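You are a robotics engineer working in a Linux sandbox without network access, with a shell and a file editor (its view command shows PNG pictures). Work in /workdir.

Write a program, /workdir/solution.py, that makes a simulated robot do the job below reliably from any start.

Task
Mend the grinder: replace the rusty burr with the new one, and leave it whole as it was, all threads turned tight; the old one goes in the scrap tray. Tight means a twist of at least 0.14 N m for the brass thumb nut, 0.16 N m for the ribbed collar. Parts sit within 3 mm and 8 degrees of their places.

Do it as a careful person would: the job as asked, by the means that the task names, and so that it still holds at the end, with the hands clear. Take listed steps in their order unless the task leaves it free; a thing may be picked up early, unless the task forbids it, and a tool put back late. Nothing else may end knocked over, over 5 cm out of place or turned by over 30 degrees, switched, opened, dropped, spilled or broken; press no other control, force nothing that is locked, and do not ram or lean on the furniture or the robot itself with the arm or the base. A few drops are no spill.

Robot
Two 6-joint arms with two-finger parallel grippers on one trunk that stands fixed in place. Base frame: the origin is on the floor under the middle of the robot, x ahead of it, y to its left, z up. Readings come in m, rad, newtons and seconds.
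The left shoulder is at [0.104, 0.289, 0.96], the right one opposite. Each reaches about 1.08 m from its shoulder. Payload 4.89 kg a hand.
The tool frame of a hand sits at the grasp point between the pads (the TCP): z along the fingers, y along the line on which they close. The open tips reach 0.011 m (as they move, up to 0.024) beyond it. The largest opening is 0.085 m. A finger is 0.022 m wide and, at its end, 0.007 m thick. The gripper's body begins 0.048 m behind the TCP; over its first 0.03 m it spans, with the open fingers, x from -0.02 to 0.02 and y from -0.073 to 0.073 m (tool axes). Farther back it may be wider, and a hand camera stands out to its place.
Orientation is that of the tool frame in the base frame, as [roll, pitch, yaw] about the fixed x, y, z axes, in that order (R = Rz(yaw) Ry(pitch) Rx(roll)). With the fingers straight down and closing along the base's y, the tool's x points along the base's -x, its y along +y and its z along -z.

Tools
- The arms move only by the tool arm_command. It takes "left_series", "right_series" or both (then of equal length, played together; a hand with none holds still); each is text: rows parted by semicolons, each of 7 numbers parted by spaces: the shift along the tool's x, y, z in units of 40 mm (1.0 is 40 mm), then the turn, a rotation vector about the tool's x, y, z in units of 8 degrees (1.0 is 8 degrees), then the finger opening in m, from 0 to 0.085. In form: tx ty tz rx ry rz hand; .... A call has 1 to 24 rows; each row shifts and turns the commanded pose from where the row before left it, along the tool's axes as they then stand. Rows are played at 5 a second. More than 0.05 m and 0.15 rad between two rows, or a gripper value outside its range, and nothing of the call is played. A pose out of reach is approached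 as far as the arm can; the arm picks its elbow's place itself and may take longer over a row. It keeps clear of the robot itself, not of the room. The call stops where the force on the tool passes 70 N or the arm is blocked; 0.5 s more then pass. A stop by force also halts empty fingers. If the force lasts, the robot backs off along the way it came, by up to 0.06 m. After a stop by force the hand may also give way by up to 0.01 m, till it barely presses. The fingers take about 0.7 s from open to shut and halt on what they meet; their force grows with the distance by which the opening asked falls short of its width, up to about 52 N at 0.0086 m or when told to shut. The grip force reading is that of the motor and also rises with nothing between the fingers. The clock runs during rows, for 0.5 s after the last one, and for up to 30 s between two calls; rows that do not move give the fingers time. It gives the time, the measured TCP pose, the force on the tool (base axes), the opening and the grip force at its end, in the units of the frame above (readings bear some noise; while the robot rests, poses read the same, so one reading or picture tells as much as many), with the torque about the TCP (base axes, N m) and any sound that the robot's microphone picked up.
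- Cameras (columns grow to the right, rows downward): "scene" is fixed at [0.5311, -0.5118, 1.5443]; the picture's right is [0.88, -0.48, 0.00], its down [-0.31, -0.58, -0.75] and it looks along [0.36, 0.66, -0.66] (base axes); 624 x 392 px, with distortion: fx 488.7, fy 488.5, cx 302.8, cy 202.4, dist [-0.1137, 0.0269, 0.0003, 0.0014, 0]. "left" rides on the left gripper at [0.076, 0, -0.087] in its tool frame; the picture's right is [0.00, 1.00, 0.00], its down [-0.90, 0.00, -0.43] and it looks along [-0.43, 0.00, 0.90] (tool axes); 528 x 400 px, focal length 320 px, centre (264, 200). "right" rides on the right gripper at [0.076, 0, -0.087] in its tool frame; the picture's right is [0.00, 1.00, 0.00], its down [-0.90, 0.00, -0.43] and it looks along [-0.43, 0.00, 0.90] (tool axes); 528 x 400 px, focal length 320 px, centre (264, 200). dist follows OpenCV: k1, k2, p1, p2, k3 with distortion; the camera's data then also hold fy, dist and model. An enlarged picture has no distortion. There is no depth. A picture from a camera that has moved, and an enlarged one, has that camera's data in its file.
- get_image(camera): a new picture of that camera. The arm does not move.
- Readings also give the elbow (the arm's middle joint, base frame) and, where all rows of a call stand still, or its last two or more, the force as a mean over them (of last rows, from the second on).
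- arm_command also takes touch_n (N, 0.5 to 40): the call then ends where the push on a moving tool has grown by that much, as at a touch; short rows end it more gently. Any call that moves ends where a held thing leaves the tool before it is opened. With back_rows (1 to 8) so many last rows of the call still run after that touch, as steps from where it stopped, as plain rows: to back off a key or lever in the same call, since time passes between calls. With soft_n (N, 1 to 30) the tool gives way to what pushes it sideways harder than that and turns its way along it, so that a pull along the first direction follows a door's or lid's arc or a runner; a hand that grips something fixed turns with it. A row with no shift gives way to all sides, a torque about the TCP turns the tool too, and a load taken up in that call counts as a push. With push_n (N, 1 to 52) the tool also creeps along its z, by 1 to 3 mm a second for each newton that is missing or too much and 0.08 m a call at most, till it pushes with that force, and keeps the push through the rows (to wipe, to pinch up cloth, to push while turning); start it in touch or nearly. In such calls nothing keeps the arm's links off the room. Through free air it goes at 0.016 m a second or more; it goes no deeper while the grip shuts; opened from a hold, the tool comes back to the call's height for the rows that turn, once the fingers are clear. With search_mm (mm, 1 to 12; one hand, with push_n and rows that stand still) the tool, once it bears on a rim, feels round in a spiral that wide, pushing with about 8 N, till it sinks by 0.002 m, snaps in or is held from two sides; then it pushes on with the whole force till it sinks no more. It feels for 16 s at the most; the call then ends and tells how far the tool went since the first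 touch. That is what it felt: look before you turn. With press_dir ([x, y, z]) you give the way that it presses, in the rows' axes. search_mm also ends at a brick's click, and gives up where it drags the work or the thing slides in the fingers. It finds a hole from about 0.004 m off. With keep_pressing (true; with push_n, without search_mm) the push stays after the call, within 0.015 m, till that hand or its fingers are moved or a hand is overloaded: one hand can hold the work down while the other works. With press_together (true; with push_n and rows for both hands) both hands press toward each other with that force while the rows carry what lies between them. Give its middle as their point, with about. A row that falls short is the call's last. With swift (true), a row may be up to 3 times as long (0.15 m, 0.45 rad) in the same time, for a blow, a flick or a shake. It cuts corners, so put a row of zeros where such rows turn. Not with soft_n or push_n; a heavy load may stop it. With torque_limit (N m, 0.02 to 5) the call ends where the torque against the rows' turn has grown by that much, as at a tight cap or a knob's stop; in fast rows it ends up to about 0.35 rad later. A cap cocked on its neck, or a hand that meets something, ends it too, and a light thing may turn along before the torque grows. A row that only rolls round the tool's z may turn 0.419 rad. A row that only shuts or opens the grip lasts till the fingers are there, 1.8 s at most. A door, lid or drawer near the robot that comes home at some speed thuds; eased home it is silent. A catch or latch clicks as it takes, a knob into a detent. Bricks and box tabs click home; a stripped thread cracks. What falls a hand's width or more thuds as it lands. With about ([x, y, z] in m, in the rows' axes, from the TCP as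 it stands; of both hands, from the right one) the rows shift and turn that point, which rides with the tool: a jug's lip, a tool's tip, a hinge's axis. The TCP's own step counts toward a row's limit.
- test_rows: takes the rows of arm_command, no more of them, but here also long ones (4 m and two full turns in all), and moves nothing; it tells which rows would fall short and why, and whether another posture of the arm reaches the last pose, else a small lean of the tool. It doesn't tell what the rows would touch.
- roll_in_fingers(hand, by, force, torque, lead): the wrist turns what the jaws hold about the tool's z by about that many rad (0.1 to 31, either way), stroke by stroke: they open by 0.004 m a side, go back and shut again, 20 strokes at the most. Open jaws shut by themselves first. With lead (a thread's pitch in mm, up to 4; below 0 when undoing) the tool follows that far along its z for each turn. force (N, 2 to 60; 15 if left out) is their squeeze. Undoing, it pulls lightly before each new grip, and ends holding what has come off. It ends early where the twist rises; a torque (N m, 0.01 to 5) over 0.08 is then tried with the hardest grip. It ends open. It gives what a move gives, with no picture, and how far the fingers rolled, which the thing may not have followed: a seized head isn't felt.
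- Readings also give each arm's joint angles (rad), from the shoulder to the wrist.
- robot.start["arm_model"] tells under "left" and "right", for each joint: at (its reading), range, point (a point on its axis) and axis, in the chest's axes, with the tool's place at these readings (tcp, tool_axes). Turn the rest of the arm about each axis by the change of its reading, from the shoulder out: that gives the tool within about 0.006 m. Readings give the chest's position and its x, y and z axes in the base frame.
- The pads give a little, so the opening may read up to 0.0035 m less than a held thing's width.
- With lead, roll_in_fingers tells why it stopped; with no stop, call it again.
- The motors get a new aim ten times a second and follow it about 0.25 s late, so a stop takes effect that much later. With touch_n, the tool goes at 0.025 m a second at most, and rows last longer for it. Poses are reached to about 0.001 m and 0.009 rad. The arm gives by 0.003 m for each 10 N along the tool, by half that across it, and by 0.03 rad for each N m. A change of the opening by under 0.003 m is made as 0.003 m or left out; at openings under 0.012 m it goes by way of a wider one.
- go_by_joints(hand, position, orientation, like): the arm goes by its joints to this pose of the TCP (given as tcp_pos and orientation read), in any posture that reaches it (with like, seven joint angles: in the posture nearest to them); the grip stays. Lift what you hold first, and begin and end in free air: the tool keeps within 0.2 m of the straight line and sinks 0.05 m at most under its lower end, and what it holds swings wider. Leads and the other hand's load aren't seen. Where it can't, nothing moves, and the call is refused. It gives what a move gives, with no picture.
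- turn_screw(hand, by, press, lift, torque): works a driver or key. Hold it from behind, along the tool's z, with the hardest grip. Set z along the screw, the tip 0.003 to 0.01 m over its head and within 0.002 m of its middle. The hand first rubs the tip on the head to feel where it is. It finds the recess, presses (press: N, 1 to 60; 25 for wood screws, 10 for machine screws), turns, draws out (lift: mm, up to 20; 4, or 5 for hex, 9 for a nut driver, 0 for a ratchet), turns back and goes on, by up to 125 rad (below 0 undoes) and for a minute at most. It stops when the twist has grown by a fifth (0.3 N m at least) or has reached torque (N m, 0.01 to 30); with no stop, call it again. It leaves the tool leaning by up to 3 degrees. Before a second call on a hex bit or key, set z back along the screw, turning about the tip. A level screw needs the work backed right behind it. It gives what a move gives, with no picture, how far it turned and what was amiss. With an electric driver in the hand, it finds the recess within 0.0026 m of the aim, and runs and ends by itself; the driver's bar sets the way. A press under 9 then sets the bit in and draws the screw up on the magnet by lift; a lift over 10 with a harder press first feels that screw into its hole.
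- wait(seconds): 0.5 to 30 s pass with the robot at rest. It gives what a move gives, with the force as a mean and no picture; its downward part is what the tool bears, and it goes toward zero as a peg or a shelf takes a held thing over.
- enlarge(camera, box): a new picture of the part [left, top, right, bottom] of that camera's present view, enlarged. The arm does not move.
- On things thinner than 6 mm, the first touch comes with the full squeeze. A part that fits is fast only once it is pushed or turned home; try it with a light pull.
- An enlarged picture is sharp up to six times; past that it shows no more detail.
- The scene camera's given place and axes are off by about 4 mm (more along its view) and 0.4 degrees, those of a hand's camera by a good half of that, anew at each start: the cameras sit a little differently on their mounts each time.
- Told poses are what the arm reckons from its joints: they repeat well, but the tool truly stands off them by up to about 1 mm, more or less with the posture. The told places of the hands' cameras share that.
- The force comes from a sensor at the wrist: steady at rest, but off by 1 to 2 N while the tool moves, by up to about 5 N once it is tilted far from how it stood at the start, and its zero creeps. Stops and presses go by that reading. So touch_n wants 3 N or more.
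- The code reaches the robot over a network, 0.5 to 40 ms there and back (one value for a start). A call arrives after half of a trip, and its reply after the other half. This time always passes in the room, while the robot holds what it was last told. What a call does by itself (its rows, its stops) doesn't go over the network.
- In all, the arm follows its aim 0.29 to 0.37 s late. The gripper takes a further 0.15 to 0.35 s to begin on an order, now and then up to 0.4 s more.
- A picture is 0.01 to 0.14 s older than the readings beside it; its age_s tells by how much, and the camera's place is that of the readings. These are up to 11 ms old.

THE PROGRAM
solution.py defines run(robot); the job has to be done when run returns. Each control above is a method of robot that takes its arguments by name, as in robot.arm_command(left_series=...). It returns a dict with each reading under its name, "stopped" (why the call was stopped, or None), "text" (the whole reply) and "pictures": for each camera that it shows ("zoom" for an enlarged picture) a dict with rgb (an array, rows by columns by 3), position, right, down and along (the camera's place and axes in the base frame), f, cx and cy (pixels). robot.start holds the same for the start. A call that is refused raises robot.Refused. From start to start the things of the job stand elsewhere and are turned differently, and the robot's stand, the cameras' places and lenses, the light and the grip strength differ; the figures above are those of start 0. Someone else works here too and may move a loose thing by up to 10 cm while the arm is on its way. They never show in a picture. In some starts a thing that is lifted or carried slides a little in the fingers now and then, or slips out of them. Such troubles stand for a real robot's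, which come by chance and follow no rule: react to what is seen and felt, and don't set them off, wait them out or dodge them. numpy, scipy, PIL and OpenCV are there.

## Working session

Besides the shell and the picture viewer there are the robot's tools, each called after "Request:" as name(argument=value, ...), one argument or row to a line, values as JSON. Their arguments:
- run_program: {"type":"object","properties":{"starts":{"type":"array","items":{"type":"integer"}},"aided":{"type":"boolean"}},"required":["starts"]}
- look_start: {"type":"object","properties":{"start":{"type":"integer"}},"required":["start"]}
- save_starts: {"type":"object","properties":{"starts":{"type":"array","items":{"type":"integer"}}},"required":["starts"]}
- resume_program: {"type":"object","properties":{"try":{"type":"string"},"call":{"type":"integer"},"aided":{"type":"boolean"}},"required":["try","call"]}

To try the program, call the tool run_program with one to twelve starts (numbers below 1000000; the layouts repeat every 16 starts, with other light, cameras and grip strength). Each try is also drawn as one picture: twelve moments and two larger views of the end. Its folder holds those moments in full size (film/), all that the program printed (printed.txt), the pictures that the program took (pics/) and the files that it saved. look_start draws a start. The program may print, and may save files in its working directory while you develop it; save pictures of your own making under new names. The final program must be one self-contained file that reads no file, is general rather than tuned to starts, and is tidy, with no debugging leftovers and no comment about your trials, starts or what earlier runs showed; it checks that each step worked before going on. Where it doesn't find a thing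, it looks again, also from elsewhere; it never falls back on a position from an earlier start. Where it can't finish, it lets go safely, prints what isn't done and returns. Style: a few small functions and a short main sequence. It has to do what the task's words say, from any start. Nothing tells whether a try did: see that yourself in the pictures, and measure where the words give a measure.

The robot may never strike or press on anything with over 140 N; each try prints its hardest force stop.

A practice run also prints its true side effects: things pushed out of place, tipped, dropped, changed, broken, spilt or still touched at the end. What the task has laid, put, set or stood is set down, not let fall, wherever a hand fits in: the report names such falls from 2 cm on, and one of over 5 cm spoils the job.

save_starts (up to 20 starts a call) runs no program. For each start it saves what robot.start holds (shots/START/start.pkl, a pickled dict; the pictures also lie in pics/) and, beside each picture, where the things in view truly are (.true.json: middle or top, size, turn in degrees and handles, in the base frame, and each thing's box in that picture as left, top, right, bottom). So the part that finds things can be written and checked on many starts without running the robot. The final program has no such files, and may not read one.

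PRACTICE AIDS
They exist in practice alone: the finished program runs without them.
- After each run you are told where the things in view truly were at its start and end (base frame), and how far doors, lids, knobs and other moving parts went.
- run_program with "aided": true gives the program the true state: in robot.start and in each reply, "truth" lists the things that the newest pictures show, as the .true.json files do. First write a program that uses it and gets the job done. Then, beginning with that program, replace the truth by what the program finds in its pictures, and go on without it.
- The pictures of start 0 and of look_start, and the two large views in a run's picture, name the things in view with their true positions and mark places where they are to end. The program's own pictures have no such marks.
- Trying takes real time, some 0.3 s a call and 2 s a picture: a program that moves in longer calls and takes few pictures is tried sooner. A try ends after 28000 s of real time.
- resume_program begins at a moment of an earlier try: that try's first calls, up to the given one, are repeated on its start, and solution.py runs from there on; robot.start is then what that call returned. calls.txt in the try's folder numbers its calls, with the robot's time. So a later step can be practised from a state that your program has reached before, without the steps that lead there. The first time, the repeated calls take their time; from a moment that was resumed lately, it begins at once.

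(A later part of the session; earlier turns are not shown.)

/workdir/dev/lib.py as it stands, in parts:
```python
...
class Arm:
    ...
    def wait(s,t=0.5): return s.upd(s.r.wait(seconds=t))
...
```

```bash
cd /workdir; sed -n 451,900p dev/main.py; cat dev/hook.py
```

```text
    def __init__(self, robot):
        *self.stack, self.new_burr = make_parts()
        self.robot, self.neck, self.parts = robot, self.stack[0], self.stack[1:] + [self.new_burr]
        self.hand = self.grinder = self.tray = self.room = None

    # ---- where things are

    def seat_of(self, part):
        return raised(self.grinder, part.seat)

    def housing(self):
        return self.grinder @ frame((0, -0.0055, 0))

    def top(self):
        """The height of the grinder as far as it is built."""
        return TABLE + max(STUD_TOP, *(part.seat for part in self.stack))

    def rise(self, part, pose):
        """How far a part has to go up from pose to be clear of the grinder."""
        below = [other.seat for other in self.stack if other is not part]
        return max(0.01, TABLE + max(STUD_TOP, *below) + 0.008 + part.height - pose[2, 3])

    def is_on_axis(self, pose):
        return norm((pose - self.grinder)[:2, 3]) < 0.02 and pose[2, 3] > TABLE + BODY_TOP

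    def clearance(self, points, but):
        """The least distance from these points to the grinder, the tray and the parts, but for one."""
        blocks = [(self.housing(), HOUSING / 2 - 0.007, 0.008, TABLE + BODY_TOP),
                  (self.grinder, (0, 0), 0.004, TABLE + STUD_TOP)]
        blocks += [(part.pose, (0, 0), part.radius, part.pose[2, 3])
                   for part in self.parts if part.pose is not None and part is not but and part is not self.hand.part]
        if self.tray is not None:
            blocks.append((self.tray, TRAY_SIZE / 2, 0, TABLE + 0.022))
        return min(np.maximum(norm(np.maximum(abs(apply(inv(pose), points)[:, :2]) - half, 0), axis=1) - radius,
                              points[:, 2] - top).min() for pose, half, radius, top in blocks)

    def go(self, goal):
        """Takes the hand to goal, over the top of the grinder unless it is already near."""
        hand = self.hand
        below = 0.035 + (hand.part.height if hand.part else 0)
        near = norm((goal - hand.aim)[:2, 3]) < 0.06
        hand.travel(goal, min(goal[2, 3], hand.aim[2, 3]) if near else self.top() + 0.015 + below)

    def overlook(self, number):
        """A view of the bench round the grinder, from one of several places."""
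        ahead, aside, yaw, tilt = OVERLOOKS[number]
        self.go(vantage(upright(self.grinder[:3, 3] + (ahead, aside, 0)), 0.5, yaw, tilt, 0.13 + tilt))
        return self.hand.look()

    def survey(self):
        view = self.overlook(0)
        self.room, tray = find_room(view, self.grinder[:3, 3]), find_tray(view, self.grinder[:3, 3])
        self.tray = self.tray if tray is None else tray
        self.grinder = find_heading(view, self.grinder)

    def could_be(self, part, place, view):
        """Whether a part may stand there: on the grinder if it is high up, else on the bench and in plain view."""
        if place[2] > TABLE + BODY_TOP:
            return part in self.stack or all(abs(apply(inv(self.housing()), place)[:2]) < HOUSING / 2)
        sightline = np.linspace(place + (0, 0, 0.02), view.camera[:3, 3], 30)
        red, green, blue = sample(view.rgb, view.pixel(circle(part.radius + 0.015, (*place[:2], TABLE))))[:, 0].T
        return np.mean((green > 1.08 * red) | (green > 2.2 * blue)) > 0.3 and self.clearance(sightline, part) > 0

    def sightings(self, part):
        """Where the part seems to be, as the whole bench is searched from one place after another."""
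        heights = [part.seat] if part in self.stack else [part.height]
        if part.pose is not None:
            yield part.pose
            heights += [height for height in (part.height, part.seat, BODY_TOP + part.height) if height not in heights]
        yaw = heading(self.grinder if part.pose is None else part.pose)
        for number, height in itertools.product(range(len(OVERLOOKS)), heights):
            view, centre = self.overlook(number), np.array([*self.grinder[:2, 3], TABLE + height])
            places = view.search(part.outline, centre, 0.45 if height < BODY_TOP else 0.16)
            guesses = [upright(place, yaw) for place in places if self.could_be(part, place, view)][:3]
            poses = [self.hand.look(guess, 2 * part.radius).shows(part, guess) for guess in guesses]
            yield from (pose for pose in poses if pose is not None)

    def go_and_see(self, part, guess, turn):
        """Looks at guess from as near as is safe; gives the part's pose if it is there."""
        hand = self.hand
        near, ray = (0.17 + hand.part.height / 2, 0.25 - 2 * hand.part.radius) if hand.part else (0.18, 0.25)
        for distance, more in itertools.product((near, 0.26, 0.36), (0, 0.5, -0.5, 1, -1)):
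            pose = hand.eased(vantage(guess, distance, hand.bearing(guess) + turn + more, ray=ray))
            sightline = np.linspace(apply(pose, CAMERA[:3, 3]), guess[:3, 3], 12)[:-2]
            if hand.reaches(pose) and min(self.clearance(apply(pose, hull(hand.opening)), part) - 0.015,
                                          self.clearance(sightline, part) - 0.005) > 0:
                break
        else:
            return None
        self.go(pose)
        return hand.look(guess, 1.2 * part.radius + 0.008).shows(part, guess)

    def locate(self, part):
        """Finds a part exactly, and so the grinder if the part sits on it."""
        looks = (self.go_and_see(part, guess, turn) for guess in self.sightings(part) for turn in (0, 0.4))
        pose = next((pose for pose in looks if pose is not None), None)
        if pose is None:
            raise Mishap(f'the {part.name} is nowhere to be seen')
        part.pose = pose if slant(pose) > 0.07 else upright(pose[:3, 3], heading(pose))
        if not part.measured and abs(pose[2, 3] - TABLE - part.seat) < 0.005:
            part.seat, part.measured = pose[2, 3] - TABLE, True
        if self.is_seated(part):
            self.grinder = upright((*pose[:2, 3], TABLE), heading(self.grinder))
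            self.stack = [other for other in self.stack if other is not part] + [part]
            for other in self.stack[:-1]:
                other.pose = self.seat_of(other)
        elif part in self.stack and not self.is_over_seat(part):
            self.stack.remove(part)

    def is_seated(self, part):
        level = abs(part.pose[2, 3] - TABLE - part.seat) < 0.002 and slant(part.pose) < 0.07
        return level and (part in self.stack or self.is_on_axis(part.pose))

    def is_over_seat(self, part):
        x, y, z = (part.pose - self.seat_of(part))[:3, 3]
        return np.hypot(x, y) < 0.004 and -0.002 < z < 0.012 and slant(part.pose) < 0.07

    def locate_tray(self):
        hand = self.hand
        for number in range(-1, len(OVERLOOKS)):
            if number < 0 and self.tray is not None:
                self.go(vantage(self.tray, 0.34, hand.bearing(self.tray)))
            tray = find_tray(hand.look() if number < 0 else self.overlook(number), self.grinder[:3, 3])
            if tray is not None:
                self.tray = tray
                return
        raise Mishap('the scrap tray is nowhere to be seen')

    # ---- planning

    def strain(self, part, pose, hold):
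        """How awkward it is to hold the part at pose in this way; infinite where it cannot be done."""
        hand, tool, on_axis = self.hand, pose @ hold, self.is_on_axis(pose)
        turned = abs(wrap(heading(tool) + np.pi - hand.bearing(tool)))
        if turned > 1.75 or not hand.reaches(raised(tool, self.rise(part, pose) if on_axis else 0.025)):
            return np.inf
        gap = 1.0 if on_axis else self.clearance(apply(tool, hull(part.width + 0.022)), part)
        return np.inf if gap < 0.001 else 0.1 * turned + slant(hold) + 30 * max(0.0, 0.012 - gap)

    def plan(self, part, goals):
        """The easiest hold that serves to take the part and to put it at one of the goals, and that goal."""
        options = []
        for tilt in [0] if part.pitch else np.arange(0, 0.6, 0.09):
            for yaw in np.arange(24) * np.pi / 12:
                hold = hold_on(part, yaw, tilt)
                strain = self.strain(part, part.pose, hold)
                if strain < np.inf:
                    options += [(strain + self.strain(part, goal, hold), hold, goal) for goal in goals]
        strain, hold, goal = min(options, key=lambda option: option[0], default=(np.inf, None, None))
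        if strain == np.inf:
            raise Mishap(f'no hold on the {part.name} is within reach')
        return hold, goal

    def free_spot(self, part, hold):
        """A place on the bench for a part held in this way: roomy, clear of the hand and near the grinder."""
        places, room = self.room
        for other in self.parts:
            if other is not part and other.pose is not None:
                room = np.minimum(room, norm((places - other.pose[:3, 3])[:, :2], axis=1) - other.radius - 0.01)
        cost = 0.1 * norm(places - self.grinder[:3, 3], axis=1) - np.minimum(room - part.radius, 0.028)
        for index in np.argsort(cost):
            if room[index] > part.radius + 0.008:
                spot = upright(places[index] + (0, 0, part.height), heading(part.pose))
                roomy = self.clearance(apply(spot @ hold, hull(part.width + 0.022)), part) > 0.01
                if roomy and self.strain(part, spot, hold) < np.inf:
                    return spot
        raise Mishap(f'there is no room for the {part.name}')

    def seats(self, part):
        return [self.seat_of(part) @ upright((0, 0, 0), 2 * np.pi * k / part.ways) for k in range(part.ways)]

    # ---- handling

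    def reach_for(self, part, hold):
        hand = self.hand
        hand.opening = part.width + 0.022
        self.go(raised(part.pose @ hold, 0.035))
        if hand.feel(part.pose @ hold):
            raise Mishap(f'the fingers met something on their way to the {part.name}')

    def take(self, part, hold):
        """Grips the part, unscrews it if need be and lifts it clear."""
        hand, fitted = self.hand, self.is_on_axis(part.pose)
        self.reach_for(part, hold)
        if part.pitch and self.is_over_seat(part):
            self.unscrew(part)
        else:
            hold = inv(part.pose) @ hand.pose
        hand.set_fingers(0)
        if abs(hand.read('opening') - part.width) > 0.003:
            raise Mishap(f'the fingers did not close on the {part.name}')
        hand.part, hand.hold, part.tight = part, hold, False
        self.stack = [other for other in self.stack if other is not part]
        if fitted and hand.feel(hand.eased(raised(hand.aim, self.rise(part, hand.pose @ inv(hold)))), 12):
            raise Mishap(f'the {part.name} is caught')

    def check_hold(self):
        """Sees how the part lies in the fingers, where it may have slid or swung."""
        hand, part = self.hand, self.hand.part
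        hand.move(hand.aim, rest=1)
        pads = frame((0, 0, fingertip(part.width) - 0.006))
        outline = apply(inv(hand.hold @ pads), part.outline)
        view = hand.look(hand.pose @ inv(hand.hold), 1.2 * part.radius + 0.008)
        slack = (0.002, 0.0002, 0.003, 0.003, 0.03, 0)
        fits = [view.fit(outline, start, slack) for start in
                (hand.pose @ pads, view.sweep(outline, hand.pose @ pads, (0.002, 0, 0.007, 0, 0.2, 0)))]
        pose, share = fits[1] if fits[1][1] > fits[0][1] + 0.1 else fits[0]
        moved = inv(hand.pose @ pads) @ pose
        if share > 0.3 and norm(apply(moved, outline) - outline, axis=2).max() > 0.001:
            hand.hold = hand.hold @ pads @ inv(moved) @ inv(pads)

    def lower(self, goal, beyond):
        """Lowers the held part toward goal till it bears; gives how far above goal that was."""
        hand = self.hand
        foot = np.array([0, 0, -hand.part.height])
        error = apply(hand.pose @ inv(hand.hold), foot) - apply(hand.aim @ inv(hand.hold), foot)
        hand.feel(frame((-error[0], -error[1], -beyond)) @ goal @ hand.hold, 4)
        return (hand.pose @ inv(hand.hold) - goal)[2, 3]

    def let_go(self):
        hand, part = self.hand, self.hand.part
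        if part:
            hand.part, part.pose = None, hand.pose @ inv(hand.hold)
        hand.set_fingers(min(WIDE_OPEN, (part.width if part else hand.read('opening')) + 0.022))
        hand.move(hand.eased(raised(hand.aim, 0.035)))

    def set_down(self, spot):
        hand = self.hand
        self.go(raised(spot, 0.025) @ hand.hold)
        self.check_hold()
        hand.move(raised(spot, 0.015) @ hand.hold, rest=1)
        if self.lower(spot, 0.012) > 0.005:
            raise Mishap(f'something is in the way of the {hand.part.name}')
        self.let_go()

    def insert(self, seat):
        """Lowers the held part onto its seat or the start of its thread, feeling round for the way in."""
        hand, part = self.hand, self.hand.part
        rise = self.rise(part, seat)
        self.go(raised(seat, rise) @ hand.hold)
        self.check_hold()
        if part.pitch and (slant(hand.hold) > 0.04 or norm(hand.hold[:2, 3]) > 0.0015):
            raise Mishap(f'the {part.name} has shifted in the fingers')
        hand.move(raised(seat, rise) @ hand.hold, rest=1)
        for k in range(14):
            off = 0.0004 * np.sqrt(k) * np.array([np.cos(2.4 * k), np.sin(2.4 * k), 0])
            goal = seat @ upright(off, 0.03 * (0, 0, 1, -1)[k % 4] * (part.key is not None))
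            if k:
                hand.move(raised(goal, min(rise, gap + 0.003)) @ hand.hold, rest=1)
            gap = self.lower(raised(goal, part.travel), 0.005) + part.travel
            if gap < part.travel - 0.004 and not hand.reply['stopped']:
                raise Mishap(f'there is nothing under the {part.name}')
            if gap < part.travel + 0.002:
                return
        raise Mishap(f'the {part.name} does not go in')

    def unscrew(self, part):
        for _ in range(8):
            stop, _ = self.hand.roll(by=-31, force=60, lead=-1000 * part.pitch)
            if 'come off' in stop:
                return
            if stop or self.hand.pose[2, 3] - part.pose[2, 3] > 0.015 + fingertip(part.width) - part.depth:
                break
        raise Mishap(f'the {part.name} does not come off its thread')

    def screw_on(self, part):
        """Turns the part home, and then feels whether it bears the twist that it should."""
        hand, turned = self.hand, 0
        hand.part = None
        part.pose = self.seat_of(part)
        while turned < 2 * np.pi * part.travel / part.pitch + 8:
            stop, rolled = hand.roll(by=31, force=30, lead=1000 * part.pitch, torque=part.twist + 0.08)
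            turned += rolled + 1
            if stop:
                break
        hand.opening = part.width + 0.011
        part.tight = self.bears(part.twist + 0.08)
        self.let_go()

    def bears(self, twist):
        """Turns on with the hardest grip, in small steps; tells whether the twist grew that far."""
        hand = self.hand
        if hand.read('joint angles')[-1] < -1.5:
            hand.move(hand.aim @ frame(turn=(0, 0, -1.5)))
        hand.note(self.robot.wait(seconds=3))
        free, times = hand.read('wrist_torque')[2], 0
        hand.set_fingers(0)
        for _ in range(15):
            hand.move(hand.aim @ frame(turn=(0, 0, 0.03)))
            times += int((hand.read('wrist_torque')[2] - free) / twist)
            if times >= 2:
                return True
        return False

    def recover(self):
        """After a mishap: puts down what the hand still holds and draws back."""
        hand, part = self.hand, self.hand.part
        try:
            if part and not hand.feel(hand.eased(raised(hand.aim, 0.05)), 12):
                self.survey()
                self.set_down(self.free_spot(part, hand.hold))
                return
        except Mishap as mishap:
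            print(mishap)
        self.let_go()

    # ---- the steps

    def repeat(self, part, is_done, act):
        """Acts on a part till a look at it shows that the step is done."""
        for _ in range(TRIES):
            try:
                self.locate(part)
                if is_done():
                    return
                act()
            except Mishap as mishap:
                print(mishap)
                self.recover()
        self.locate(part)
        if not is_done():
            raise Mishap(f'giving up on the {part.name}')

    def begin(self):
        """Finds the grinder, chooses the hand, and finds the rest with that hand's camera."""
        pictures = (self.robot.get_image(camera='scene') if k else self.robot.start for k in range(3))
        found = (find_grinder(reply['pictures']['scene']) for reply in pictures)
        self.grinder = next((pose for pose in found if pose is not None), None)
        if self.grinder is None:
            raise Mishap('the grinder is nowhere to be seen')
        hands = [Hand(self.robot, side) for side in ('left', 'right')]
        self.hand, idle = sorted(hands, key=lambda hand: norm(self.grinder[:3, 3] - hand.shoulder))
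        self.take_over(self.hand, idle)
        if self.stretch(idle) < self.stretch(self.hand):
            self.take_over(idle, self.hand)

    def stretch(self, hand):
        """How near this hand comes to the end of its reach in the job."""
        spans = [norm((pose[:3, 3] - hand.shoulder)[:2]) for pose in (self.grinder, self.new_burr.pose, self.tray)]
        return max(spans[0] - 0.89, spans[1] - 1.0, spans[2] - 1.04, 0)

    def take_over(self, hand, idle):
        """Moves one hand out of the way and readies the other."""
        idle.travel(frame(idle.shoulder * (1, 1.2, 1) + (0.34, 0, 0.19)) @ downward(0, 0), 1.1)
        self.hand, hand.opening = hand, WIDE_OPEN
        if not any(hand.calibrate(self.overlook(number)) for number in range(len(OVERLOOKS))):
            raise Mishap('the camera does not show the fingers')
        self.locate(self.stack[-1])
        self.survey()
        self.locate(self.new_burr)
        if self.tray is None:
            self.locate_tray()

    def put_aside(self, part):
        def act():
            hold, _ = self.plan(part, [part.pose])
            spot = self.free_spot(part, hold)
            self.take(part, hold)
            self.set_down(spot)

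        self.survey()
        self.repeat(part, lambda: part.pose[2, 3] < TABLE + part.height + 0.008 and slant(part.pose) < 0.07, act)

    def scrap(self, part):
        def spots():
            return [raised(self.tray, part.height) @ upright((0, 0, 0), k * np.pi / 4) for k in range(8)]

        def act():
            hold, _ = self.plan(part, spots())
            self.take(part, hold)
            self.locate_tray()
            self.set_down(min(spots(), key=lambda spot: self.strain(part, spot, hold)))

        def is_done():
            return all(abs((inv(self.tray) @ part.pose)[:2, 3]) < TRAY_SIZE / 2 - 0.01)

        self.survey()
        self.repeat(part, is_done, act)
        self.new_burr.seat, self.new_burr.measured = part.seat, True

    def mount(self, part):
        def act():
            if part.pitch and self.is_over_seat(part) and not part.tight:
                self.reach_for(part, self.plan(part, [part.pose])[0])
            else:
                hold, _ = self.plan(part, self.seats(part))
                self.take(part, hold)
                self.locate(self.stack[-1])
                if part.key is not None:
                    self.grinder = find_heading(self.hand.look(), self.grinder)
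                self.insert(min(self.seats(part), key=lambda seat: self.strain(part, seat, hold)))
            self.screw_on(part) if part.pitch else self.let_go()

        self.repeat(part, lambda: self.is_seated(part) and (part.tight or not part.pitch), act)

    def stand_clear(self):
        if self.hand:
            if self.hand.part:
                self.recover()
            self.go(frame(self.hand.shoulder * (1, 0.8, 1) + (0.4, 0, 0.15)) @ downward(0, 0))


def run(robot):
    job = Job(robot)
    old_burr, *others = job.stack[1:]
    steps = [('find the things', job.begin, ())]
    steps += [(f'take off the {part.name}', job.put_aside, (part,)) for part in others[::-1]]
    steps += [('scrap the rusty burr', job.scrap, (old_burr,))]
    steps += [(f'fit the {part.name}', job.mount, (part,)) for part in [job.new_burr, *others]]
    try:
        while steps:
            _, step, arguments = steps[0]
            step(*arguments)
            steps.pop(0)
        print('The grinder is mended.')
    except (Mishap, robot.Refused) as mishap:
        print(f'Stopped: {mishap}. Not done: ' + ', '.join(name for name, _, _ in steps))
    try:
        job.stand_clear()
    except (Mishap, robot.Refused) as mishap:
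        print(f'The hand is not drawn back: {mishap}')


# ======== development logging only ========
import pickle as _pk, sys as _sys, traceback as _tb, time as _tm
np.set_printoptions(precision=2, suppress=True, linewidth=200)
_run = run
_L = dict(n=0, t=0, truth={}, views=[], last=None, tq=[])
_NAME = {'rusty burr': 'rusty burr', 'thumb nut': 'brass thumb nut', 'ring burr': 'ring burr', 'collar': 'ribbed collar', 'hopper': 'bean hopper', 'lid': 'hopper lid', 'new burr': 'new burr', 'neck': 'coffee grinder'}
def _say(*a): print(f"[{_L['n']} {_L['t']:.0f}s]", *a)
class _Robot:
    def __init__(s, r): s._r = r; s.start = r.start; s.Refused = r.Refused
    def __getattr__(s, k):
        f = getattr(s._r, k)
        def g(**kw):
            _L['n'] += 1
            r = f(**kw); _L['t'] = r.get('time', _L['t']); _L['last'] = r
            _L['tq'].append(r.get(_L.get('side', 'left') + '_wrist_torque', [0] * 3)[2])
            if 'out of reach' in r['text']: _say('  REACH', r['text'].split('out of reach')[1][:150])
            if r.get('pictures'):
                for t in r.get('truth') or []: _L['truth'][t['name']] = (t, _L['n'])
            if k == 'roll_in_fingers': _say('  roll', kw['by'], 'rolled', r.get('fingers rolled'), 'z', r[kw['hand'] + '_tcp_pos'][2], 'F', r[kw['hand'] + '_contact_force'], (r['stopped'] or '')[:70])
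            elif r['stopped'] and 'touch_n' not in kw: _say('  STOP', r['stopped'][:150])
            snd = [l for l in r['text'].split('\n') if 'sound' in l.lower() or 'heard' in l.lower()]
            if snd: _say('  SOUND', snd)
            return r
        return g
def _truth(part):
    for k, (t, n) in _L['truth'].items():
        if n == _L['n'] and (k == _NAME[part.name] or (part.name == 'rusty burr' and ('old' in k or 'rust' in k)) or (part.name == 'ring burr' and ('outer' in k or 'ring' in k))): return t
def _wrap(cls, name, after=None, before=None):
    f = getattr(cls, name)
    def g(s, *a, **k):
        b = before(s, *a) if before else None
        r = f(s, *a, **k)
        if after: after(s, r, b, *a)
        return r
    setattr(cls, name, g)
def _look(s, v, b, *a):
    _L['views'].append(dict(n=_L['n'], camera=v.camera.copy(), tool=s.pose.copy(), f=v.focal, c=v.centre, at=a[0].copy() if a else None, held=s.part and s.part.name, hold=s.hold, by=_sys._getframe(2).f_code.co_name, truth=_L['last'].get('truth')))
_wrap(Hand, 'look', _look)
_wrap(Hand, 'calibrate', lambda s, r, b, v: (_L.update(side=s.side), _say('calibrate', s.side, r, (s.mount - CAMERA)[:3, 3] * 1e3)))
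def _fit(s, r, b, *a): _L['share'] = r[1]; _L['fit'] = r[0]
_wrap(View, 'fit', _fit)
def _shows(s, r, b, part, guess, *a):
    _L['views'][-1].setdefault('shows', []).append((part.name, guess.copy(), _L['fit'].copy(), _L['share'], r is not None))
    if r is not None: _L['fit'] = r
    if r is None:
        if _L['share'] > 0.4 or _L['views'][-1]['by'] == 'go_and_see': _say('    no', part.name, guess[:3, 3] * 1e3, 'share %.2f' % _L['share'])
    else:
        _L['raw'] = r.copy()
        if _L['views'][-1]['by'] != 'go_and_see': _say('    sighted', part.name, r[:3, 3] * 1e3, 'share %.2f' % _L['share'])
_wrap(View, 'shows', _shows)
def _located(s, r, b, part):
    t = _truth(part); p = _L['raw']; e = ''
    if t and part.name != 'neck': e = f"err {(p[:3, 3] - [*t['centre'][:2], t['foot_top_z'][1]]) * 1e3} yaw {np.degrees(heading(p)):.1f} true {t['yaw']} tilt {t['tilt']}"
    d = '' if b is None else (p - b)[:3, 3] * 1e3
    _say('located', part.name, p[:3, 3] * 1e3, 'sl %.1f share %.2f' % (np.degrees(slant(p)), _L['share']), 'vs expected', d, e, 'SEATED' if s.is_seated(part) else '', 'G %.1f' % np.degrees(heading(s.grinder)))
_wrap(Job, 'locate', _located, lambda s, part: None if part.pose is None else part.pose.copy())
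def _held(s, r, b):
    h = s.hand; d = inv(h.hold) - inv(b); raw = inv(h.pose) @ _L['fit']
    _say('  hold', h.part.name, 'in tool', inv(b)[:3, 3] * 1e3, 'changed', d[:3, 3] * 1e3, 'turn %.1f' % np.degrees(Rotation.from_matrix((b @ inv(h.hold))[:3, :3]).magnitude()), 'share %.2f' % _L['share'], 'op', h.read('opening'), 'ff', h.read('finger_force'))
_wrap(Job, 'check_hold', _held, lambda s: s.hand.hold.copy())
_wrap(Job, 'lower', lambda s, r, b, *a: _say('  lower gap %.1f' % (r * 1e3), 'F', s.hand.read('contact_force'), bool(s.hand.reply['stopped'])))
_wrap(Job, 'bears', lambda s, r, b, *a: _say('  bears', r, _L['tq'][b:], 'z', s.hand.read('tcp_pos')[2]), lambda s, t: len(_L['tq']))
_wrap(Job, 'take', lambda s, r, b, part, hold: _say('  took', part.name, 'tilt %.0f' % np.degrees(slant(hold)), 'op', s.hand.read('opening'), 'ff', s.hand.read('finger_force')))
for _k in ('put_aside', 'scrap', 'mount'): _wrap(Job, _k, None, lambda s, part, k=_k: _say('=====', k, part.name))
_wrap(Job, 'recover', None, lambda s: _say('RECOVER holding', s.hand.part and s.hand.part.name, s.hand.read('tcp_pos'), 'ff', s.hand.read('finger_force')))
def _over(s, r, b, number):
    f = _sys._getframe(2)
    if f.f_code.co_name == 'sightings' and number < 2:
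        part = f.f_locals['part']; t = _truth(part)
        if part.pose is not None and f.f_locals['height'] == f.f_locals['heights'][0]: _say('    searching', part.name, t and (t['centre'], t['foot_top_z'], 'tilt', t['tilt'], 'yaw', t['yaw']))
_wrap(Job, 'overlook', _over)
def run(robot):
    t0 = _tm.process_time()
    try: _run(_Robot(robot))
    except Exception: _tb.print_exc(file=_sys.stdout)
    finally:
        _say('end; cpu %.0f' % (_tm.process_time() - t0)); _pk.dump(_L['views'], open('views.pkl', 'wb'))
```

```bash
cd /workdir; ls runs/019_start22 runs/019_start22/film | head -40; grep -n "mount thumb nut" -A14 runs/019_start22/printed.txt | cut -c1-260; sed -n 228,240p runs/019_start22/calls.txt | cut -c1-330
```

```text
runs/019_start22:
calls.txt
film
film.png
pics
printed.txt
solution.py
views.pkl

runs/019_start22/film:
00_0s.png
01_18s.png
02_36s.png
03_58s.png
04_75s.png
05_196s.png
06_232s.png
07_399s.png
08_518s.png
09_646s.png
10_757s.png
11_874s.png
76:[220 606s] ===== mount thumb nut
77-[223 609s] located thumb nut [877.6  108.42 754.4 ] sl 0.5 share 0.98 vs expected [0.12 0.01 0.02] err [-0.4   0.42  0.4 ] yaw -136.8 true -137.0 tilt 0  G -136.8
78-[226 615s]   took thumb nut tilt 0 op 0.0204 ff 50.2
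79-[229 619s] located new burr [726.97 238.2  865.66] sl 0.2 share 0.90 vs expected [-0.01  0.07  0.05] err [-1.03  0.2   0.66] yaw -136.8 true 133.0 tilt 0 SEATED G -136.8
80-[232 622s]   hold thumb nut in tool [-1.27  0.64 11.3 ] changed [0. 0. 0.] turn 0.0 share 0.84 op 0.0204 ff 49.5
81-[234 625s]   lower gap -0.5 F [2.3, -0.1, -5.5] True
82-[235 646s]   roll 31 rolled 2.443 z 0.9026 F [-0.4, 0.2, 0.5] the grip shut on nothing
83-[252 664s]   bears False [0.01, 0.01, -0.01, 0.01, 0.02, 0.02, 0.0, 0.01, 0.01, 0.01, 0.0, 0.0, -0.01, -0.01, 0.01, 0.01, 0.0] z 0.9027
84-[256 668s]     no thumb nut [726.97 238.2  879.51] share 0.42
85-[258 670s]     no thumb nut [726.97 238.2  879.51] share 0.38
86-[260 672s]     searching thumb nut ([0.683, 0.234, 0.842], [0.835, 0.849], 'tilt', 180, 'yaw', 104.0)
87-[275 679s]     searching thumb nut ([0.683, 0.234, 0.842], [0.835, 0.849], 'tilt', 180, 'yaw', 104.0)
88-[281 681s]     no thumb nut [683.77 235.   879.51] share 0.44
89-[286 683s]     sighted thumb nut [682.53 234.61 851.1 ] share 0.99
90-[290 685s] located thumb nut [682.57 234.67 849.24] sl 0.4 share 0.76 vs expected [-44.4   -3.53 -30.26] err [-0.43  0.67  0.24] yaw -136.8 true 104.0 tilt 180  G -136.8
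228 619.2 s arm_command
229 619.2 s enlarge
230 620.9 s arm_command
231 622.0 s arm_command
232 622.0 s enlarge
233 623.3 s arm_command
234 624.7 s arm_command
235 646.2 s roll_in_fingers
236 649.8 s wait
237 650.6 s arm_command
238 651.5 s arm_command
239 652.4 s arm_command
240 653.3 s arm_command
```

```bash
cd /workdir; for s in 16 17 21 23 24 26 27 30; do echo "--- $s"; grep "mount thumb nut" -A12 runs/019_start$s/printed.txt | grep -E "lower|roll|hold|bears" | cut -c1-200;  grep "mount collar" -A12 runs/019_start$s/printed.txt | grep -E "lower|roll|hold|bears" | cut -c1-200; done
```

```text
--- 16
[181 540s]   hold thumb nut in tool [ 1.14  0.76 11.91] changed [0. 0. 0.] turn 0.0 share 0.52 op 0.0207 ff 48.8
[183 542s]   lower gap -0.1 F [-0.9, 0.4, -1.2] True
[184 607s]   roll 31 rolled 17.977 z 0.8983 F [0.1, 0.2, 0.3] 
[185 672s]   roll 31 rolled 15.708 z 0.8955 F [0.0, -0.1, 0.5] 
[186 717s]   roll 31 rolled 6.318 z 0.8945 F [-0.5, 0.0, 0.2] the twist at the wrist rose to the torque asked for
[191 725s]   bears True [-0.02, -0.01, 0.2, 0.26, 0.35] z 0.8944
[278 838s]   hold collar in tool [ 0.25 -0.84 -4.64] changed [-1.04  0.26  2.74] turn 1.6 share 0.65 op 0.0581 ff 48.1
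[280 842s]   lower gap -3.0 F [0.0, 0.6, 1.1] True
[281 913s]   roll 31 rolled 17.977 z 0.8746 F [-0.3, -0.4, -0.4] 
[282 937s]   roll 31 rolled 0.506 z 0.8759 F [0.4, 1.1, 0.0] the twist at the wrist rose to the torque asked for
[286 944s]   bears True [-0.01, -0.02, 0.27, 0.29] z 0.8762
--- 17
[179 553s]   hold thumb nut in tool [ 0.51  0.69 11.77] changed [0. 0. 0.] turn 0.0 share 0.77 op 0.0204 ff 44.0
[181 556s]   lower gap -0.1 F [-0.2, -0.2, 0.6] True
[182 622s]   roll 31 rolled 17.977 z 0.8944 F [-0.7, -0.2, 0.1] 
[183 686s]   roll 31 rolled 15.708 z 0.8931 F [-0.9, -0.8, -0.3] 
[184 722s]   roll 31 rolled 3.927 z 0.8927 F [-0.7, -0.5, -0.5] the twist at the wrist rose to the torque asked for
[188 729s]   bears True [0.02, -0.01, 0.28, 0.28] z 0.8927
[223 778s]   hold collar in tool [-0.33  0.56 -3.84] changed [-0.43 -0.52  1.08] turn 0.2 share 0.83 op 0.0564 ff 43.3
[225 782s]   lower gap -0.9 F [-1.5, -0.5, 0.8] True
[226 852s]   roll 31 rolled 17.977 z 0.8752 F [-0.5, -0.6, -0.6] 
[227 875s]   roll 31 rolled 0.663 z 0.8755 F [-0.6, -0.3, -0.6] the twist at the wrist rose to the torque asked for
[231 882s]   bears True [0.02, 0.01, 0.32, 0.33] z 0.8756
--- 21
[179 542s]   hold thumb nut in tool [-0.01  0.29 11.22] changed [0. 0. 0.] turn 0.0 share 0.86 op 0.0204 ff 36.7
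[181 545s]   lower gap -1.3 F [0.3, -0.2, -2.9] True
[182 610s]   roll 31 rolled 17.977 z 0.8933 F [-0.7, -0.5, -0.6] 
[183 672s]   roll 31 rolled 15.708 z 0.8915 F [-0.4, -0.5, -0.7] 
[184 708s]   roll 31 rolled 4.433 z 0.8912 F [-0.8, -0.4, -0.5] the twist at the wrist rose to the torque asked for
[189 715s]   bears True [-0.04, 0.01, 0.18, 0.23, 0.32] z 0.8912
[224 760s]   hold collar in tool [-0.44 -0.31 -4.76] changed [-0.23  0.31  0.9 ] turn 0.1 share 0.82 op 0.0559 ff 37.0
[226 764s]   lower gap -1.4 F [-1.0, -0.5, 0.8] True
[227 832s]   roll 31 rolled 17.977 z 0.8737 F [-0.5, -0.7, -0.6] 
[228 855s]   roll 31 rolled 0.506 z 0.8738 F [-0.3, -0.6, -0.4] the twist at the wrist rose to the torque asked for
[232 862s]   bears True [-0.03, -0.04, 0.27, 0.26] z 0.8738
--- 23
[179 544s]   hold thumb nut in tool [ 0.23  0.28 11.74] changed [0. 0. 0.] turn 0.0 share 0.89 op 0.0207 ff 37.0
[181 547s]   lower gap -0.4 F [-0.5, 0.7, 0.6] True
[182 614s]   roll 31 rolled 18.326 z 0.8944 F [-0.6, 1.0, -0.1] 
[183 678s]   roll 31 rolled 15.708 z 0.8924 F [-0.4, 0.9, 0.2] 
[184 714s]   roll 31 rolled 3.962 z 0.892 F [-0.5, 0.9, 0.3] the twist at the wrist rose to the torque asked for
[188 721s]   bears True [0.02, 0.03, 0.29, 0.3] z 0.8921
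[223 766s]   hold collar in tool [-0.21 -0.38 -5.19] changed [0. 0. 0.] turn 0.0 share 0.78 op 0.056 ff 36.3
[225 770s]   lower gap -0.7 F [-2.2, -1.0, -3.3] True
[226 840s]   roll 31 rolled 17.977 z 0.8793 F [0.1, 1.1, 0.0] 
[227 868s]   roll 31 rolled 2.234 z 0.8793 F [0.5, 0.9, 0.5] the twist at the wrist rose to the torque asked for
[232 878s]   bears True [0.01, 0.02, 0.02, 0.31, 0.31] z 0.8794
--- 24
[179 539s]   hold thumb nut in tool [ 0.81  0.04 12.03] changed [0. 0. 0.] turn 0.0 share 0.87 op 0.0204 ff 47.0
[181 542s]   lower gap -0.3 F [0.2, 0.3, 0.8] True
[182 608s]   roll 31 rolled 18.151 z 0.8953 F [0.0, -0.6, 0.0] 
[183 672s]   roll 31 rolled 15.708 z 0.8932 F [0.6, 0.1, -0.3] 
[184 708s]   roll 31 rolled 3.979 z 0.892 F [0.0, -0.2, -0.5] the twist at the wrist rose to the torque asked for
[188 714s]   bears True [0.0, 0.0, 0.29, 0.29] z 0.892
[216 750s] RECOVER holding None [0.6909, 0.0985, 0.784] ff 0.6
[222 757s] RECOVER holding None [0.6906, 0.0981, 0.7843] ff 0.1
[228 764s] RECOVER holding None [0.6911, 0.0976, 0.7832] ff 0.0
--- 26
[180 548s]   hold thumb nut in tool [ 0.35 -0.1  11.27] changed [0. 0. 0.] turn 0.0 share 0.91 op 0.0209 ff 46.6
[182 551s]   lower gap -0.3 F [-0.2, 0.9, 0.7] True
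[183 618s]   roll 31 rolled 18.326 z 0.8951 F [0.3, 1.2, -0.1] 
[184 681s]   roll 31 rolled 15.708 z 0.8926 F [-0.3, 1.0, 0.0] 
[185 717s]   roll 31 rolled 3.944 z 0.8922 F [-0.7, 0.9, 0.0] the twist at the wrist rose to the torque asked for
[190 724s]   bears True [0.02, 0.04, 0.24, 0.27, 0.33] z 0.8922
[225 771s]   hold collar in tool [ 0.21  0.23 -3.41] changed [-0.21 -0.28  1.11] turn 0.1 share 0.86 op 0.056 ff 46.4
[227 775s]   lower gap -1.4 F [-0.6, 1.0, 1.2] True
[228 844s]   roll 31 rolled 17.977 z 0.8757 F [-0.8, 0.0, 0.3] 
[229 869s]   roll 31 rolled 0.663 z 0.8757 F [-0.1, 0.6, 0.5] the twist at the wrist rose to the torque asked for
[233 876s]   bears True [0.03, 0.02, 0.33, 0.32] z 0.8758
--- 27
[181 549s]   hold thumb nut in tool [ 0.44  0.89 11.37] changed [0. 0. 0.] turn 0.0 share 0.50 op 0.0208 ff 43.6
[183 551s]   lower gap 3.4 F [-0.9, 0.9, 0.7] True
[185 554s]   lower gap 2.1 F [-0.9, 1.0, 0.5] True
[187 556s]   lower gap 4.3 F [-0.5, 1.3, 0.3] True
[189 558s]   lower gap 3.8 F [-0.7, 0.7, 1.0] True
[191 560s]   lower gap 0.7 F [1.4, 1.8, -0.6] True
[192 582s]   roll 31 rolled 2.443 z 0.9004 F [-0.5, 0.5, 0.4] the grip shut on nothing
[209 599s]   bears False [-0.01, 0.0, 0.0, -0.01, 0.0, 0.0, -0.01, -0.01, -0.01, -0.01, -0.01, -0.01, -0.03, -0.02, -0.02, -0.03, -0.02] z 0.9005
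--- 30
[189 564s]   hold thumb nut in tool [ 0.34 -0.65 12.07] changed [0. 0. 0.] turn 0.0 share 0.78 op 0.0205 ff 36.5
[191 566s]   lower gap -1.1 F [0.1, 0.1, 1.0] True
[192 635s]   roll 31 rolled 18.326 z 0.894 F [0.7, 0.5, 0.6] 
[193 701s]   roll 31 rolled 15.708 z 0.8924 F [0.9, 0.9, 0.8] 
[194 738s]   roll 31 rolled 3.944 z 0.8919 F [0.1, 0.9, -0.3] the twist at the wrist rose to the torque asked for
[198 744s]   bears True [0.02, 0.03, 0.25, 0.25] z 0.8918
[233 792s]   hold collar in tool [-0.98  0.7  -3.39] changed [-0.09 -0.63  0.89] turn 0.0 share 0.63 op 0.0581 ff 36.9
[235 796s]   lower gap -0.5 F [-3.5, 0.3, -1.8] True
[236 866s]   roll 31 rolled 17.977 z 0.8806 F [0.5, 1.2, -0.4] 
[237 893s]   roll 31 rolled 2.217 z 0.8805 F [0.9, 0.6, 0.4] the twist at the wrist rose to the torque asked for
[241 900s]   bears True [0.01, 0.0, 0.3, 0.75] z 0.8806
```

```bash
cd /workdir; cat > solution.py <<'EOF'
import numpy as np
def show(tag, r):
    print(tag, 't %.1f' % r['time'], r['left_tcp_pos'], r['left_orientation'], 'F', r['left_contact_force'], 'T', r['left_wrist_torque'], 'op', r['left_opening'], 'j', r['left_joint angles'][-1], r['stopped'], r.get('fingers rolled'))
def run(robot):
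    print(robot.start['text'])
    show('start', robot.start)
    r = robot.wait(seconds=1); show('wait', r)
    r = robot.roll_in_fingers(hand='left', by=0.5, force=30, lead=1, torque=0.22); show('roll', r); print(r['text'])
    r = robot.get_image(camera='left'); print([t for t in r['truth'] if 'nut' in t['name']])
    r = robot.roll_in_fingers(hand='left', by=1.0, force=30, lead=1, torque=0.22); show('roll', r)
    r = robot.get_image(camera='left'); print([t for t in r['truth'] if 'nut' in t['name']])
    r = robot.roll_in_fingers(hand='left', by=2.0, force=30, lead=1, torque=0.22); show('roll', r)
    r = robot.get_image(camera='left'); print([t for t in r['truth'] if 'nut' in t['name']])
EOF
```

```text
(no output)
```

Request:
resume_program(
  try="runs/019_start22",
  call=234,
  aided=true,
)

```text
start 22: the program ran to its end; ended at 663 s after 7 calls; force stops 0; side effects: none; picture: runs/020_start22/film.png
truly, at the start (base frame, m): coffee grinder middle [0.725, 0.241, 0.808], turned -137.0 degrees; new burr middle [0.581, 0.048, 0.755], turned 144.0 degrees; bean hopper middle [0.728, 0.238, 0.899], turned -137.0 degrees; hopper lid middle [0.728, 0.238, 0.941], turned -137.0 degrees; ribbed collar middle [0.728, 0.238, 0.857], turned -137.0 degrees; scrap top [0.79, 0.0, 0.744], turned -90.0 degrees; yellow carton middle [0.615, -0.145, 0.749], turned -86.0 degrees; green tape roll middle [0.697, -0.145, 0.749], turned -90.0 degrees
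truly, at the end (base frame, m): coffee grinder middle [0.725, 0.241, 0.808], turned -137.0 degrees; new burr middle [0.728, 0.238, 0.85], turned 133.0 degrees; ring burr middle [0.897, 0.348, 0.752], turned -137.0 degrees; bean hopper middle [0.619, 0.328, 0.775], turned -138.0 degrees; hopper lid middle [0.608, 0.138, 0.754], turned -137.0 degrees; brass thumb nut middle [0.728, 0.238, 0.877], turned 23.0 degrees; ribbed collar middle [0.677, 0.048, 0.758], turned -137.0 degrees; rusty burr middle [0.789, 0.001, 0.759], turned -134.0 degrees; scrap top [0.79, 0.0, 0.744], turned -90.0 degrees; scrap tray middle [0.79, 0.0, 0.751], turned -90.0 degrees; grinder leaflet middle [1.049, 0.077, 0.873], turned -71.0 degrees; yellow plug middle [0.736, 0.565, 0.746], turned -90.0 degrees; yellow lead middle [0.869, 0.585, 0.742]; green tape roll middle [0.697, -0.145, 0.749], turned -90.0 degrees; orange carton middle [0.775, -0.145, 0.749], turned -96.0 degrees; yellow carton middle [0.615, -0.145, 0.749], turned -86.0 degrees
truly, parts that move: spares box lid flap turns from 90 (shut) to 0 (open) degrees: 0 at the start, 0 to 0 on the way, 0 at the end; spares box left lid wing turns from 90 (shut) to 0 (open) degrees: 0 at the start, 0 to 0 on the way, 0 at the end; spares box lid turns from 90 (shut) to 0 (open) degrees: 0 at the start, 0 to 0 on the way, 0 at the end; spares box right lid wing turns from 90 (shut) to 0 (open) degrees: 0 at the start, 0 to 0 on the way, 0 at the end
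es: [-0.635, -0.403, 0.0, 1.871, 1.468, 1.571, -0.635]
right_elbow: [-0.07, -0.3149, 1.351]
left joints allow a turn about the tool's z of: [2.793, -3.142]
chest position: [0.0002, 0.0, 0.9599]
chest axes: [[1.0, 0.0, -0.0002], [0.0, 1.0, 0.0], [0.0002, 0.0, 1.0]]
stopped in row 4 (left hand): the force on the tool changed by as much as was asked; the commanded pose now lies on the row's line, as far along as the tool got
start t 624.7 [0.7263, 0.2387, 0.8966] [-3.14, 0.002, 2.84] F [2.3, -0.1, -5.5] T [0.04, -0.15, 0.0] op 0.0204 j -0.232 stopped in row 4 (left hand): the force on the tool changed by as much as was asked; the commanded pose now lies on the row's line, as far along as the tool got None
wait t 626.2 [0.7262, 0.2385, 0.8998] [-3.138, 0.0, 2.84] F [-0.4, 0.0, -0.6] T [0.0, -0.03, 0.0] op 0.0204 j -0.232 None None
roll t 631.9 [0.7255, 0.2379, 0.9002] [-3.14, 0.0, 2.338] F [0.0, -0.3, 0.2] T [0.07, 0.0, 0.0] op 0.0312 j -0.731 None 0.506
time: 631.9
left_tcp_pos: [0.7255, 0.2379, 0.9002]
left_orientation: [-3.14, 0.0, 2.338]
left_contact_force: [0.0, -0.3, 0.2]
left_mean force: [0.33, 0.24, 0.08]
left_wrist_torque: [0.07, 0.0, 0.0]
left_opening: 0.0312
left_finger_force: 0.0
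left_joint angles: [0.072, 0.564, 0.0, 1.475, 2.039, 1.569, -0.731]
left_elbow: [0.286, 0.397, 1.3191]
right_tcp_pos: [0.3994, -0.5038, 1.1495]
right_orientation: [3.142, 0.0, -3.141]
right_contact_force: [0.0, 0.2, -0.4]
right_mean force: [-0.04, 0.11, -0.31]
right_wrist_torque: [-0.04, -0.01, 0.01]
right_opening: 0.0852
right_finger_force: 0.0
right_joint angles: [-0.635, -0.403, 0.0, 1.871, 1.468, 1.571, -0.635]
right_elbow: [-0.07, -0.3149, 1.351]
chest position: [0.0, 0.0, 0.9599]
chest axes: [[1.0, 0.0, 0.0], [0.0, 1.0, 0.0], [0.0, 0.0, 1.0]]
fingers rolled: 0.506
strokes: 1
[{'name': 'brass thumb nut', 'centre': [0.728, 0.238, 0.878], 'size': [0.02, 0.02, 0.014], 'yaw': -166.0, 'tilt': 0, 'foot_top_z': [0.871, 0.885]}]
roll t 638.8 [0.7284, 0.2398, 0.9002] [-3.141, 0.002, 1.337] F [-0.5, 0.4, 0.0] T [-0.06, -0.08, -0.01] op 0.0312 j -1.735 None 0.995
[{'name': 'brass thumb nut', 'centre': [0.728, 0.238, 0.878], 'size': [0.02, 0.02, 0.014], 'yaw': 137.0, 'tilt': 0, 'foot_top_z': [0.871, 0.885]}]
roll t 662.9 [0.7281, 0.2383, 0.8996] [-3.14, 0.002, 1.459] F [0.0, -0.3, 0.1] T [0.05, -0.01, 0.02] op 0.0312 j -1.613 None 2.007
[{'name': 'brass thumb nut', 'centre': [0.728, 0.238, 0.877], 'size': [0.02, 0.02, 0.014], 'yaw': 23.0, 'tilt': 0, 'foot_top_z': [0.87, 0.884]}]
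```

```bash
cd /workdir; cat > solution.py <<'EOF'
import numpy as np
def show(tag, r):
    print(tag, 't %.1f' % r['time'], r['left_tcp_pos'], r['left_orientation'], 'F', r['left_contact_force'], 'T', r['left_wrist_torque'], 'op', r['left_opening'], 'j', r['left_joint angles'][-1], r['stopped'], r.get('fingers rolled'))
def nut(robot):
    r = robot.get_image(camera='left'); print([t for t in r['truth'] if 'nut' in t['name']])
def run(robot):
    show('start', robot.start)
    r = robot.arm_command(left_series=';'.join(['0 0 0 0 0 0 0'] * 6), push_n=3); show('push', r); print(r['text'].split('chest axes')[1])
    nut(robot)
    r = robot.wait(seconds=1); show('wait', r)
    r = robot.wait(seconds=1); show('wait', r)
    r = robot.arm_command(left_series=';'.join(['0 0 0 0 0 0 0'] * 1)); show('zero', r)
    r = robot.arm_command(left_series=';'.join(['0 0 0 0 0 1 0'] * 8), push_n=3); show('push turn', r); print(r['text'].split('chest axes')[1])
    nut(robot)
    r = robot.roll_in_fingers(hand='left', by=3.0, force=30, lead=1, torque=0.22); show('roll', r)
    nut(robot)
EOF
```

```text
(no output)
```

Request:
resume_program(
  try="runs/019_start22",
  call=234,
  aided=true,
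)

```text
start 22: the program ran to its end; ended at 650 s after 9 calls; force stops 0; side effects: none; picture: runs/021_start22/film.png
truly, at the start (base frame, m): coffee grinder middle [0.725, 0.241, 0.808], turned -137.0 degrees; new burr middle [0.581, 0.048, 0.755], turned 144.0 degrees; bean hopper middle [0.728, 0.238, 0.899], turned -137.0 degrees; hopper lid middle [0.728, 0.238, 0.941], turned -137.0 degrees; ribbed collar middle [0.728, 0.238, 0.857], turned -137.0 degrees; scrap top [0.79, 0.0, 0.744], turned -90.0 degrees; yellow carton middle [0.615, -0.145, 0.749], turned -86.0 degrees; green tape roll middle [0.697, -0.145, 0.749], turned -90.0 degrees
truly, at the end (base frame, m): coffee grinder middle [0.725, 0.241, 0.808], turned -137.0 degrees; new burr middle [0.728, 0.238, 0.85], turned 133.0 degrees; ring burr middle [0.897, 0.348, 0.752], turned -137.0 degrees; bean hopper middle [0.619, 0.328, 0.775], turned -138.0 degrees; hopper lid middle [0.608, 0.138, 0.754], turned -137.0 degrees; brass thumb nut middle [0.728, 0.238, 0.877], turned -13.0 degrees; ribbed collar middle [0.677, 0.048, 0.758], turned -137.0 degrees; rusty burr middle [0.789, 0.001, 0.759], turned -134.0 degrees; scrap top [0.79, 0.0, 0.744], turned -90.0 degrees; scrap tray middle [0.79, 0.0, 0.751], turned -90.0 degrees; yellow plug middle [0.736, 0.565, 0.746], turned -90.0 degrees; grinder leaflet middle [1.049, 0.077, 0.873], turned -71.0 degrees; yellow lead middle [0.869, 0.585, 0.742]; green tape roll middle [0.697, -0.145, 0.749], turned -90.0 degrees; orange carton middle [0.775, -0.145, 0.749], turned -96.0 degrees; yellow carton middle [0.615, -0.145, 0.749], turned -86.0 degrees
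start t 624.7 [0.7263, 0.2387, 0.8966] [-3.14, 0.002, 2.84] F [2.3, -0.1, -5.5] T [0.04, -0.15, 0.0] op 0.0204 j -0.232 stopped in row 4 (left hand): the force on the tool changed by as much as was asked; the commanded pose now lies on the row's line, as far along as the tool got None
push t 626.6 [0.7259, 0.2384, 0.8966] [-3.14, 0.002, 2.84] F [1.6, 2.3, 3.4] T [-0.01, -0.05, -0.01] op 0.0204 j -0.232 None None
: [[1.0, 0.0, 0.0], [0.0, 1.0, 0.0], [0.0, 0.0, 1.0]]
[{'name': 'brass thumb nut', 'centre': [0.728, 0.237, 0.878], 'size': [0.02, 0.02, 0.014], 'yaw': -137.0, 'tilt': 0, 'foot_top_z': [0.871, 0.885]}]
wait t 628.2 [0.7259, 0.2384, 0.8966] [-3.14, 0.002, 2.84] F [1.6, 2.3, 3.5] T [0.0, -0.05, -0.01] op 0.0204 j -0.232 None None
wait t 629.7 [0.7259, 0.2384, 0.8966] [-3.14, 0.002, 2.84] F [1.6, 2.4, 3.5] T [-0.01, -0.06, -0.01] op 0.0204 j -0.232 None None
zero t 630.6 [0.7259, 0.2384, 0.8966] [-3.14, 0.002, 2.84] F [1.4, 2.4, 3.5] T [-0.02, -0.08, -0.01] op 0.0204 j -0.232 None None
push turn t 632.9 [0.7277, 0.2396, 0.8966] [3.14, 0.0, 1.721] F [5.6, 3.5, 1.4] T [0.02, 0.04, 0.04] op 0.0204 j -1.351 None None
: [[1.0, 0.0, -0.0001], [0.0, 1.0, -0.0001], [0.0001, 0.0001, 1.0]]
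[{'name': 'brass thumb nut', 'centre': [0.728, 0.238, 0.878], 'size': [0.02, 0.02, 0.014], 'yaw': 159.0, 'tilt': 0, 'foot_top_z': [0.871, 0.885]}]
roll t 649.7 [0.7289, 0.2388, 0.8964] [-3.138, -0.005, 0.815] F [-0.6, -0.2, -0.3] T [0.02, -0.08, 0.0] op 0.0312 j -2.253 None 3.002
[{'name': 'brass thumb nut', 'centre': [0.728, 0.238, 0.877], 'size': [0.02, 0.02, 0.014], 'yaw': -13.0, 'tilt': 0, 'foot_top_z': [0.87, 0.884]}]
```

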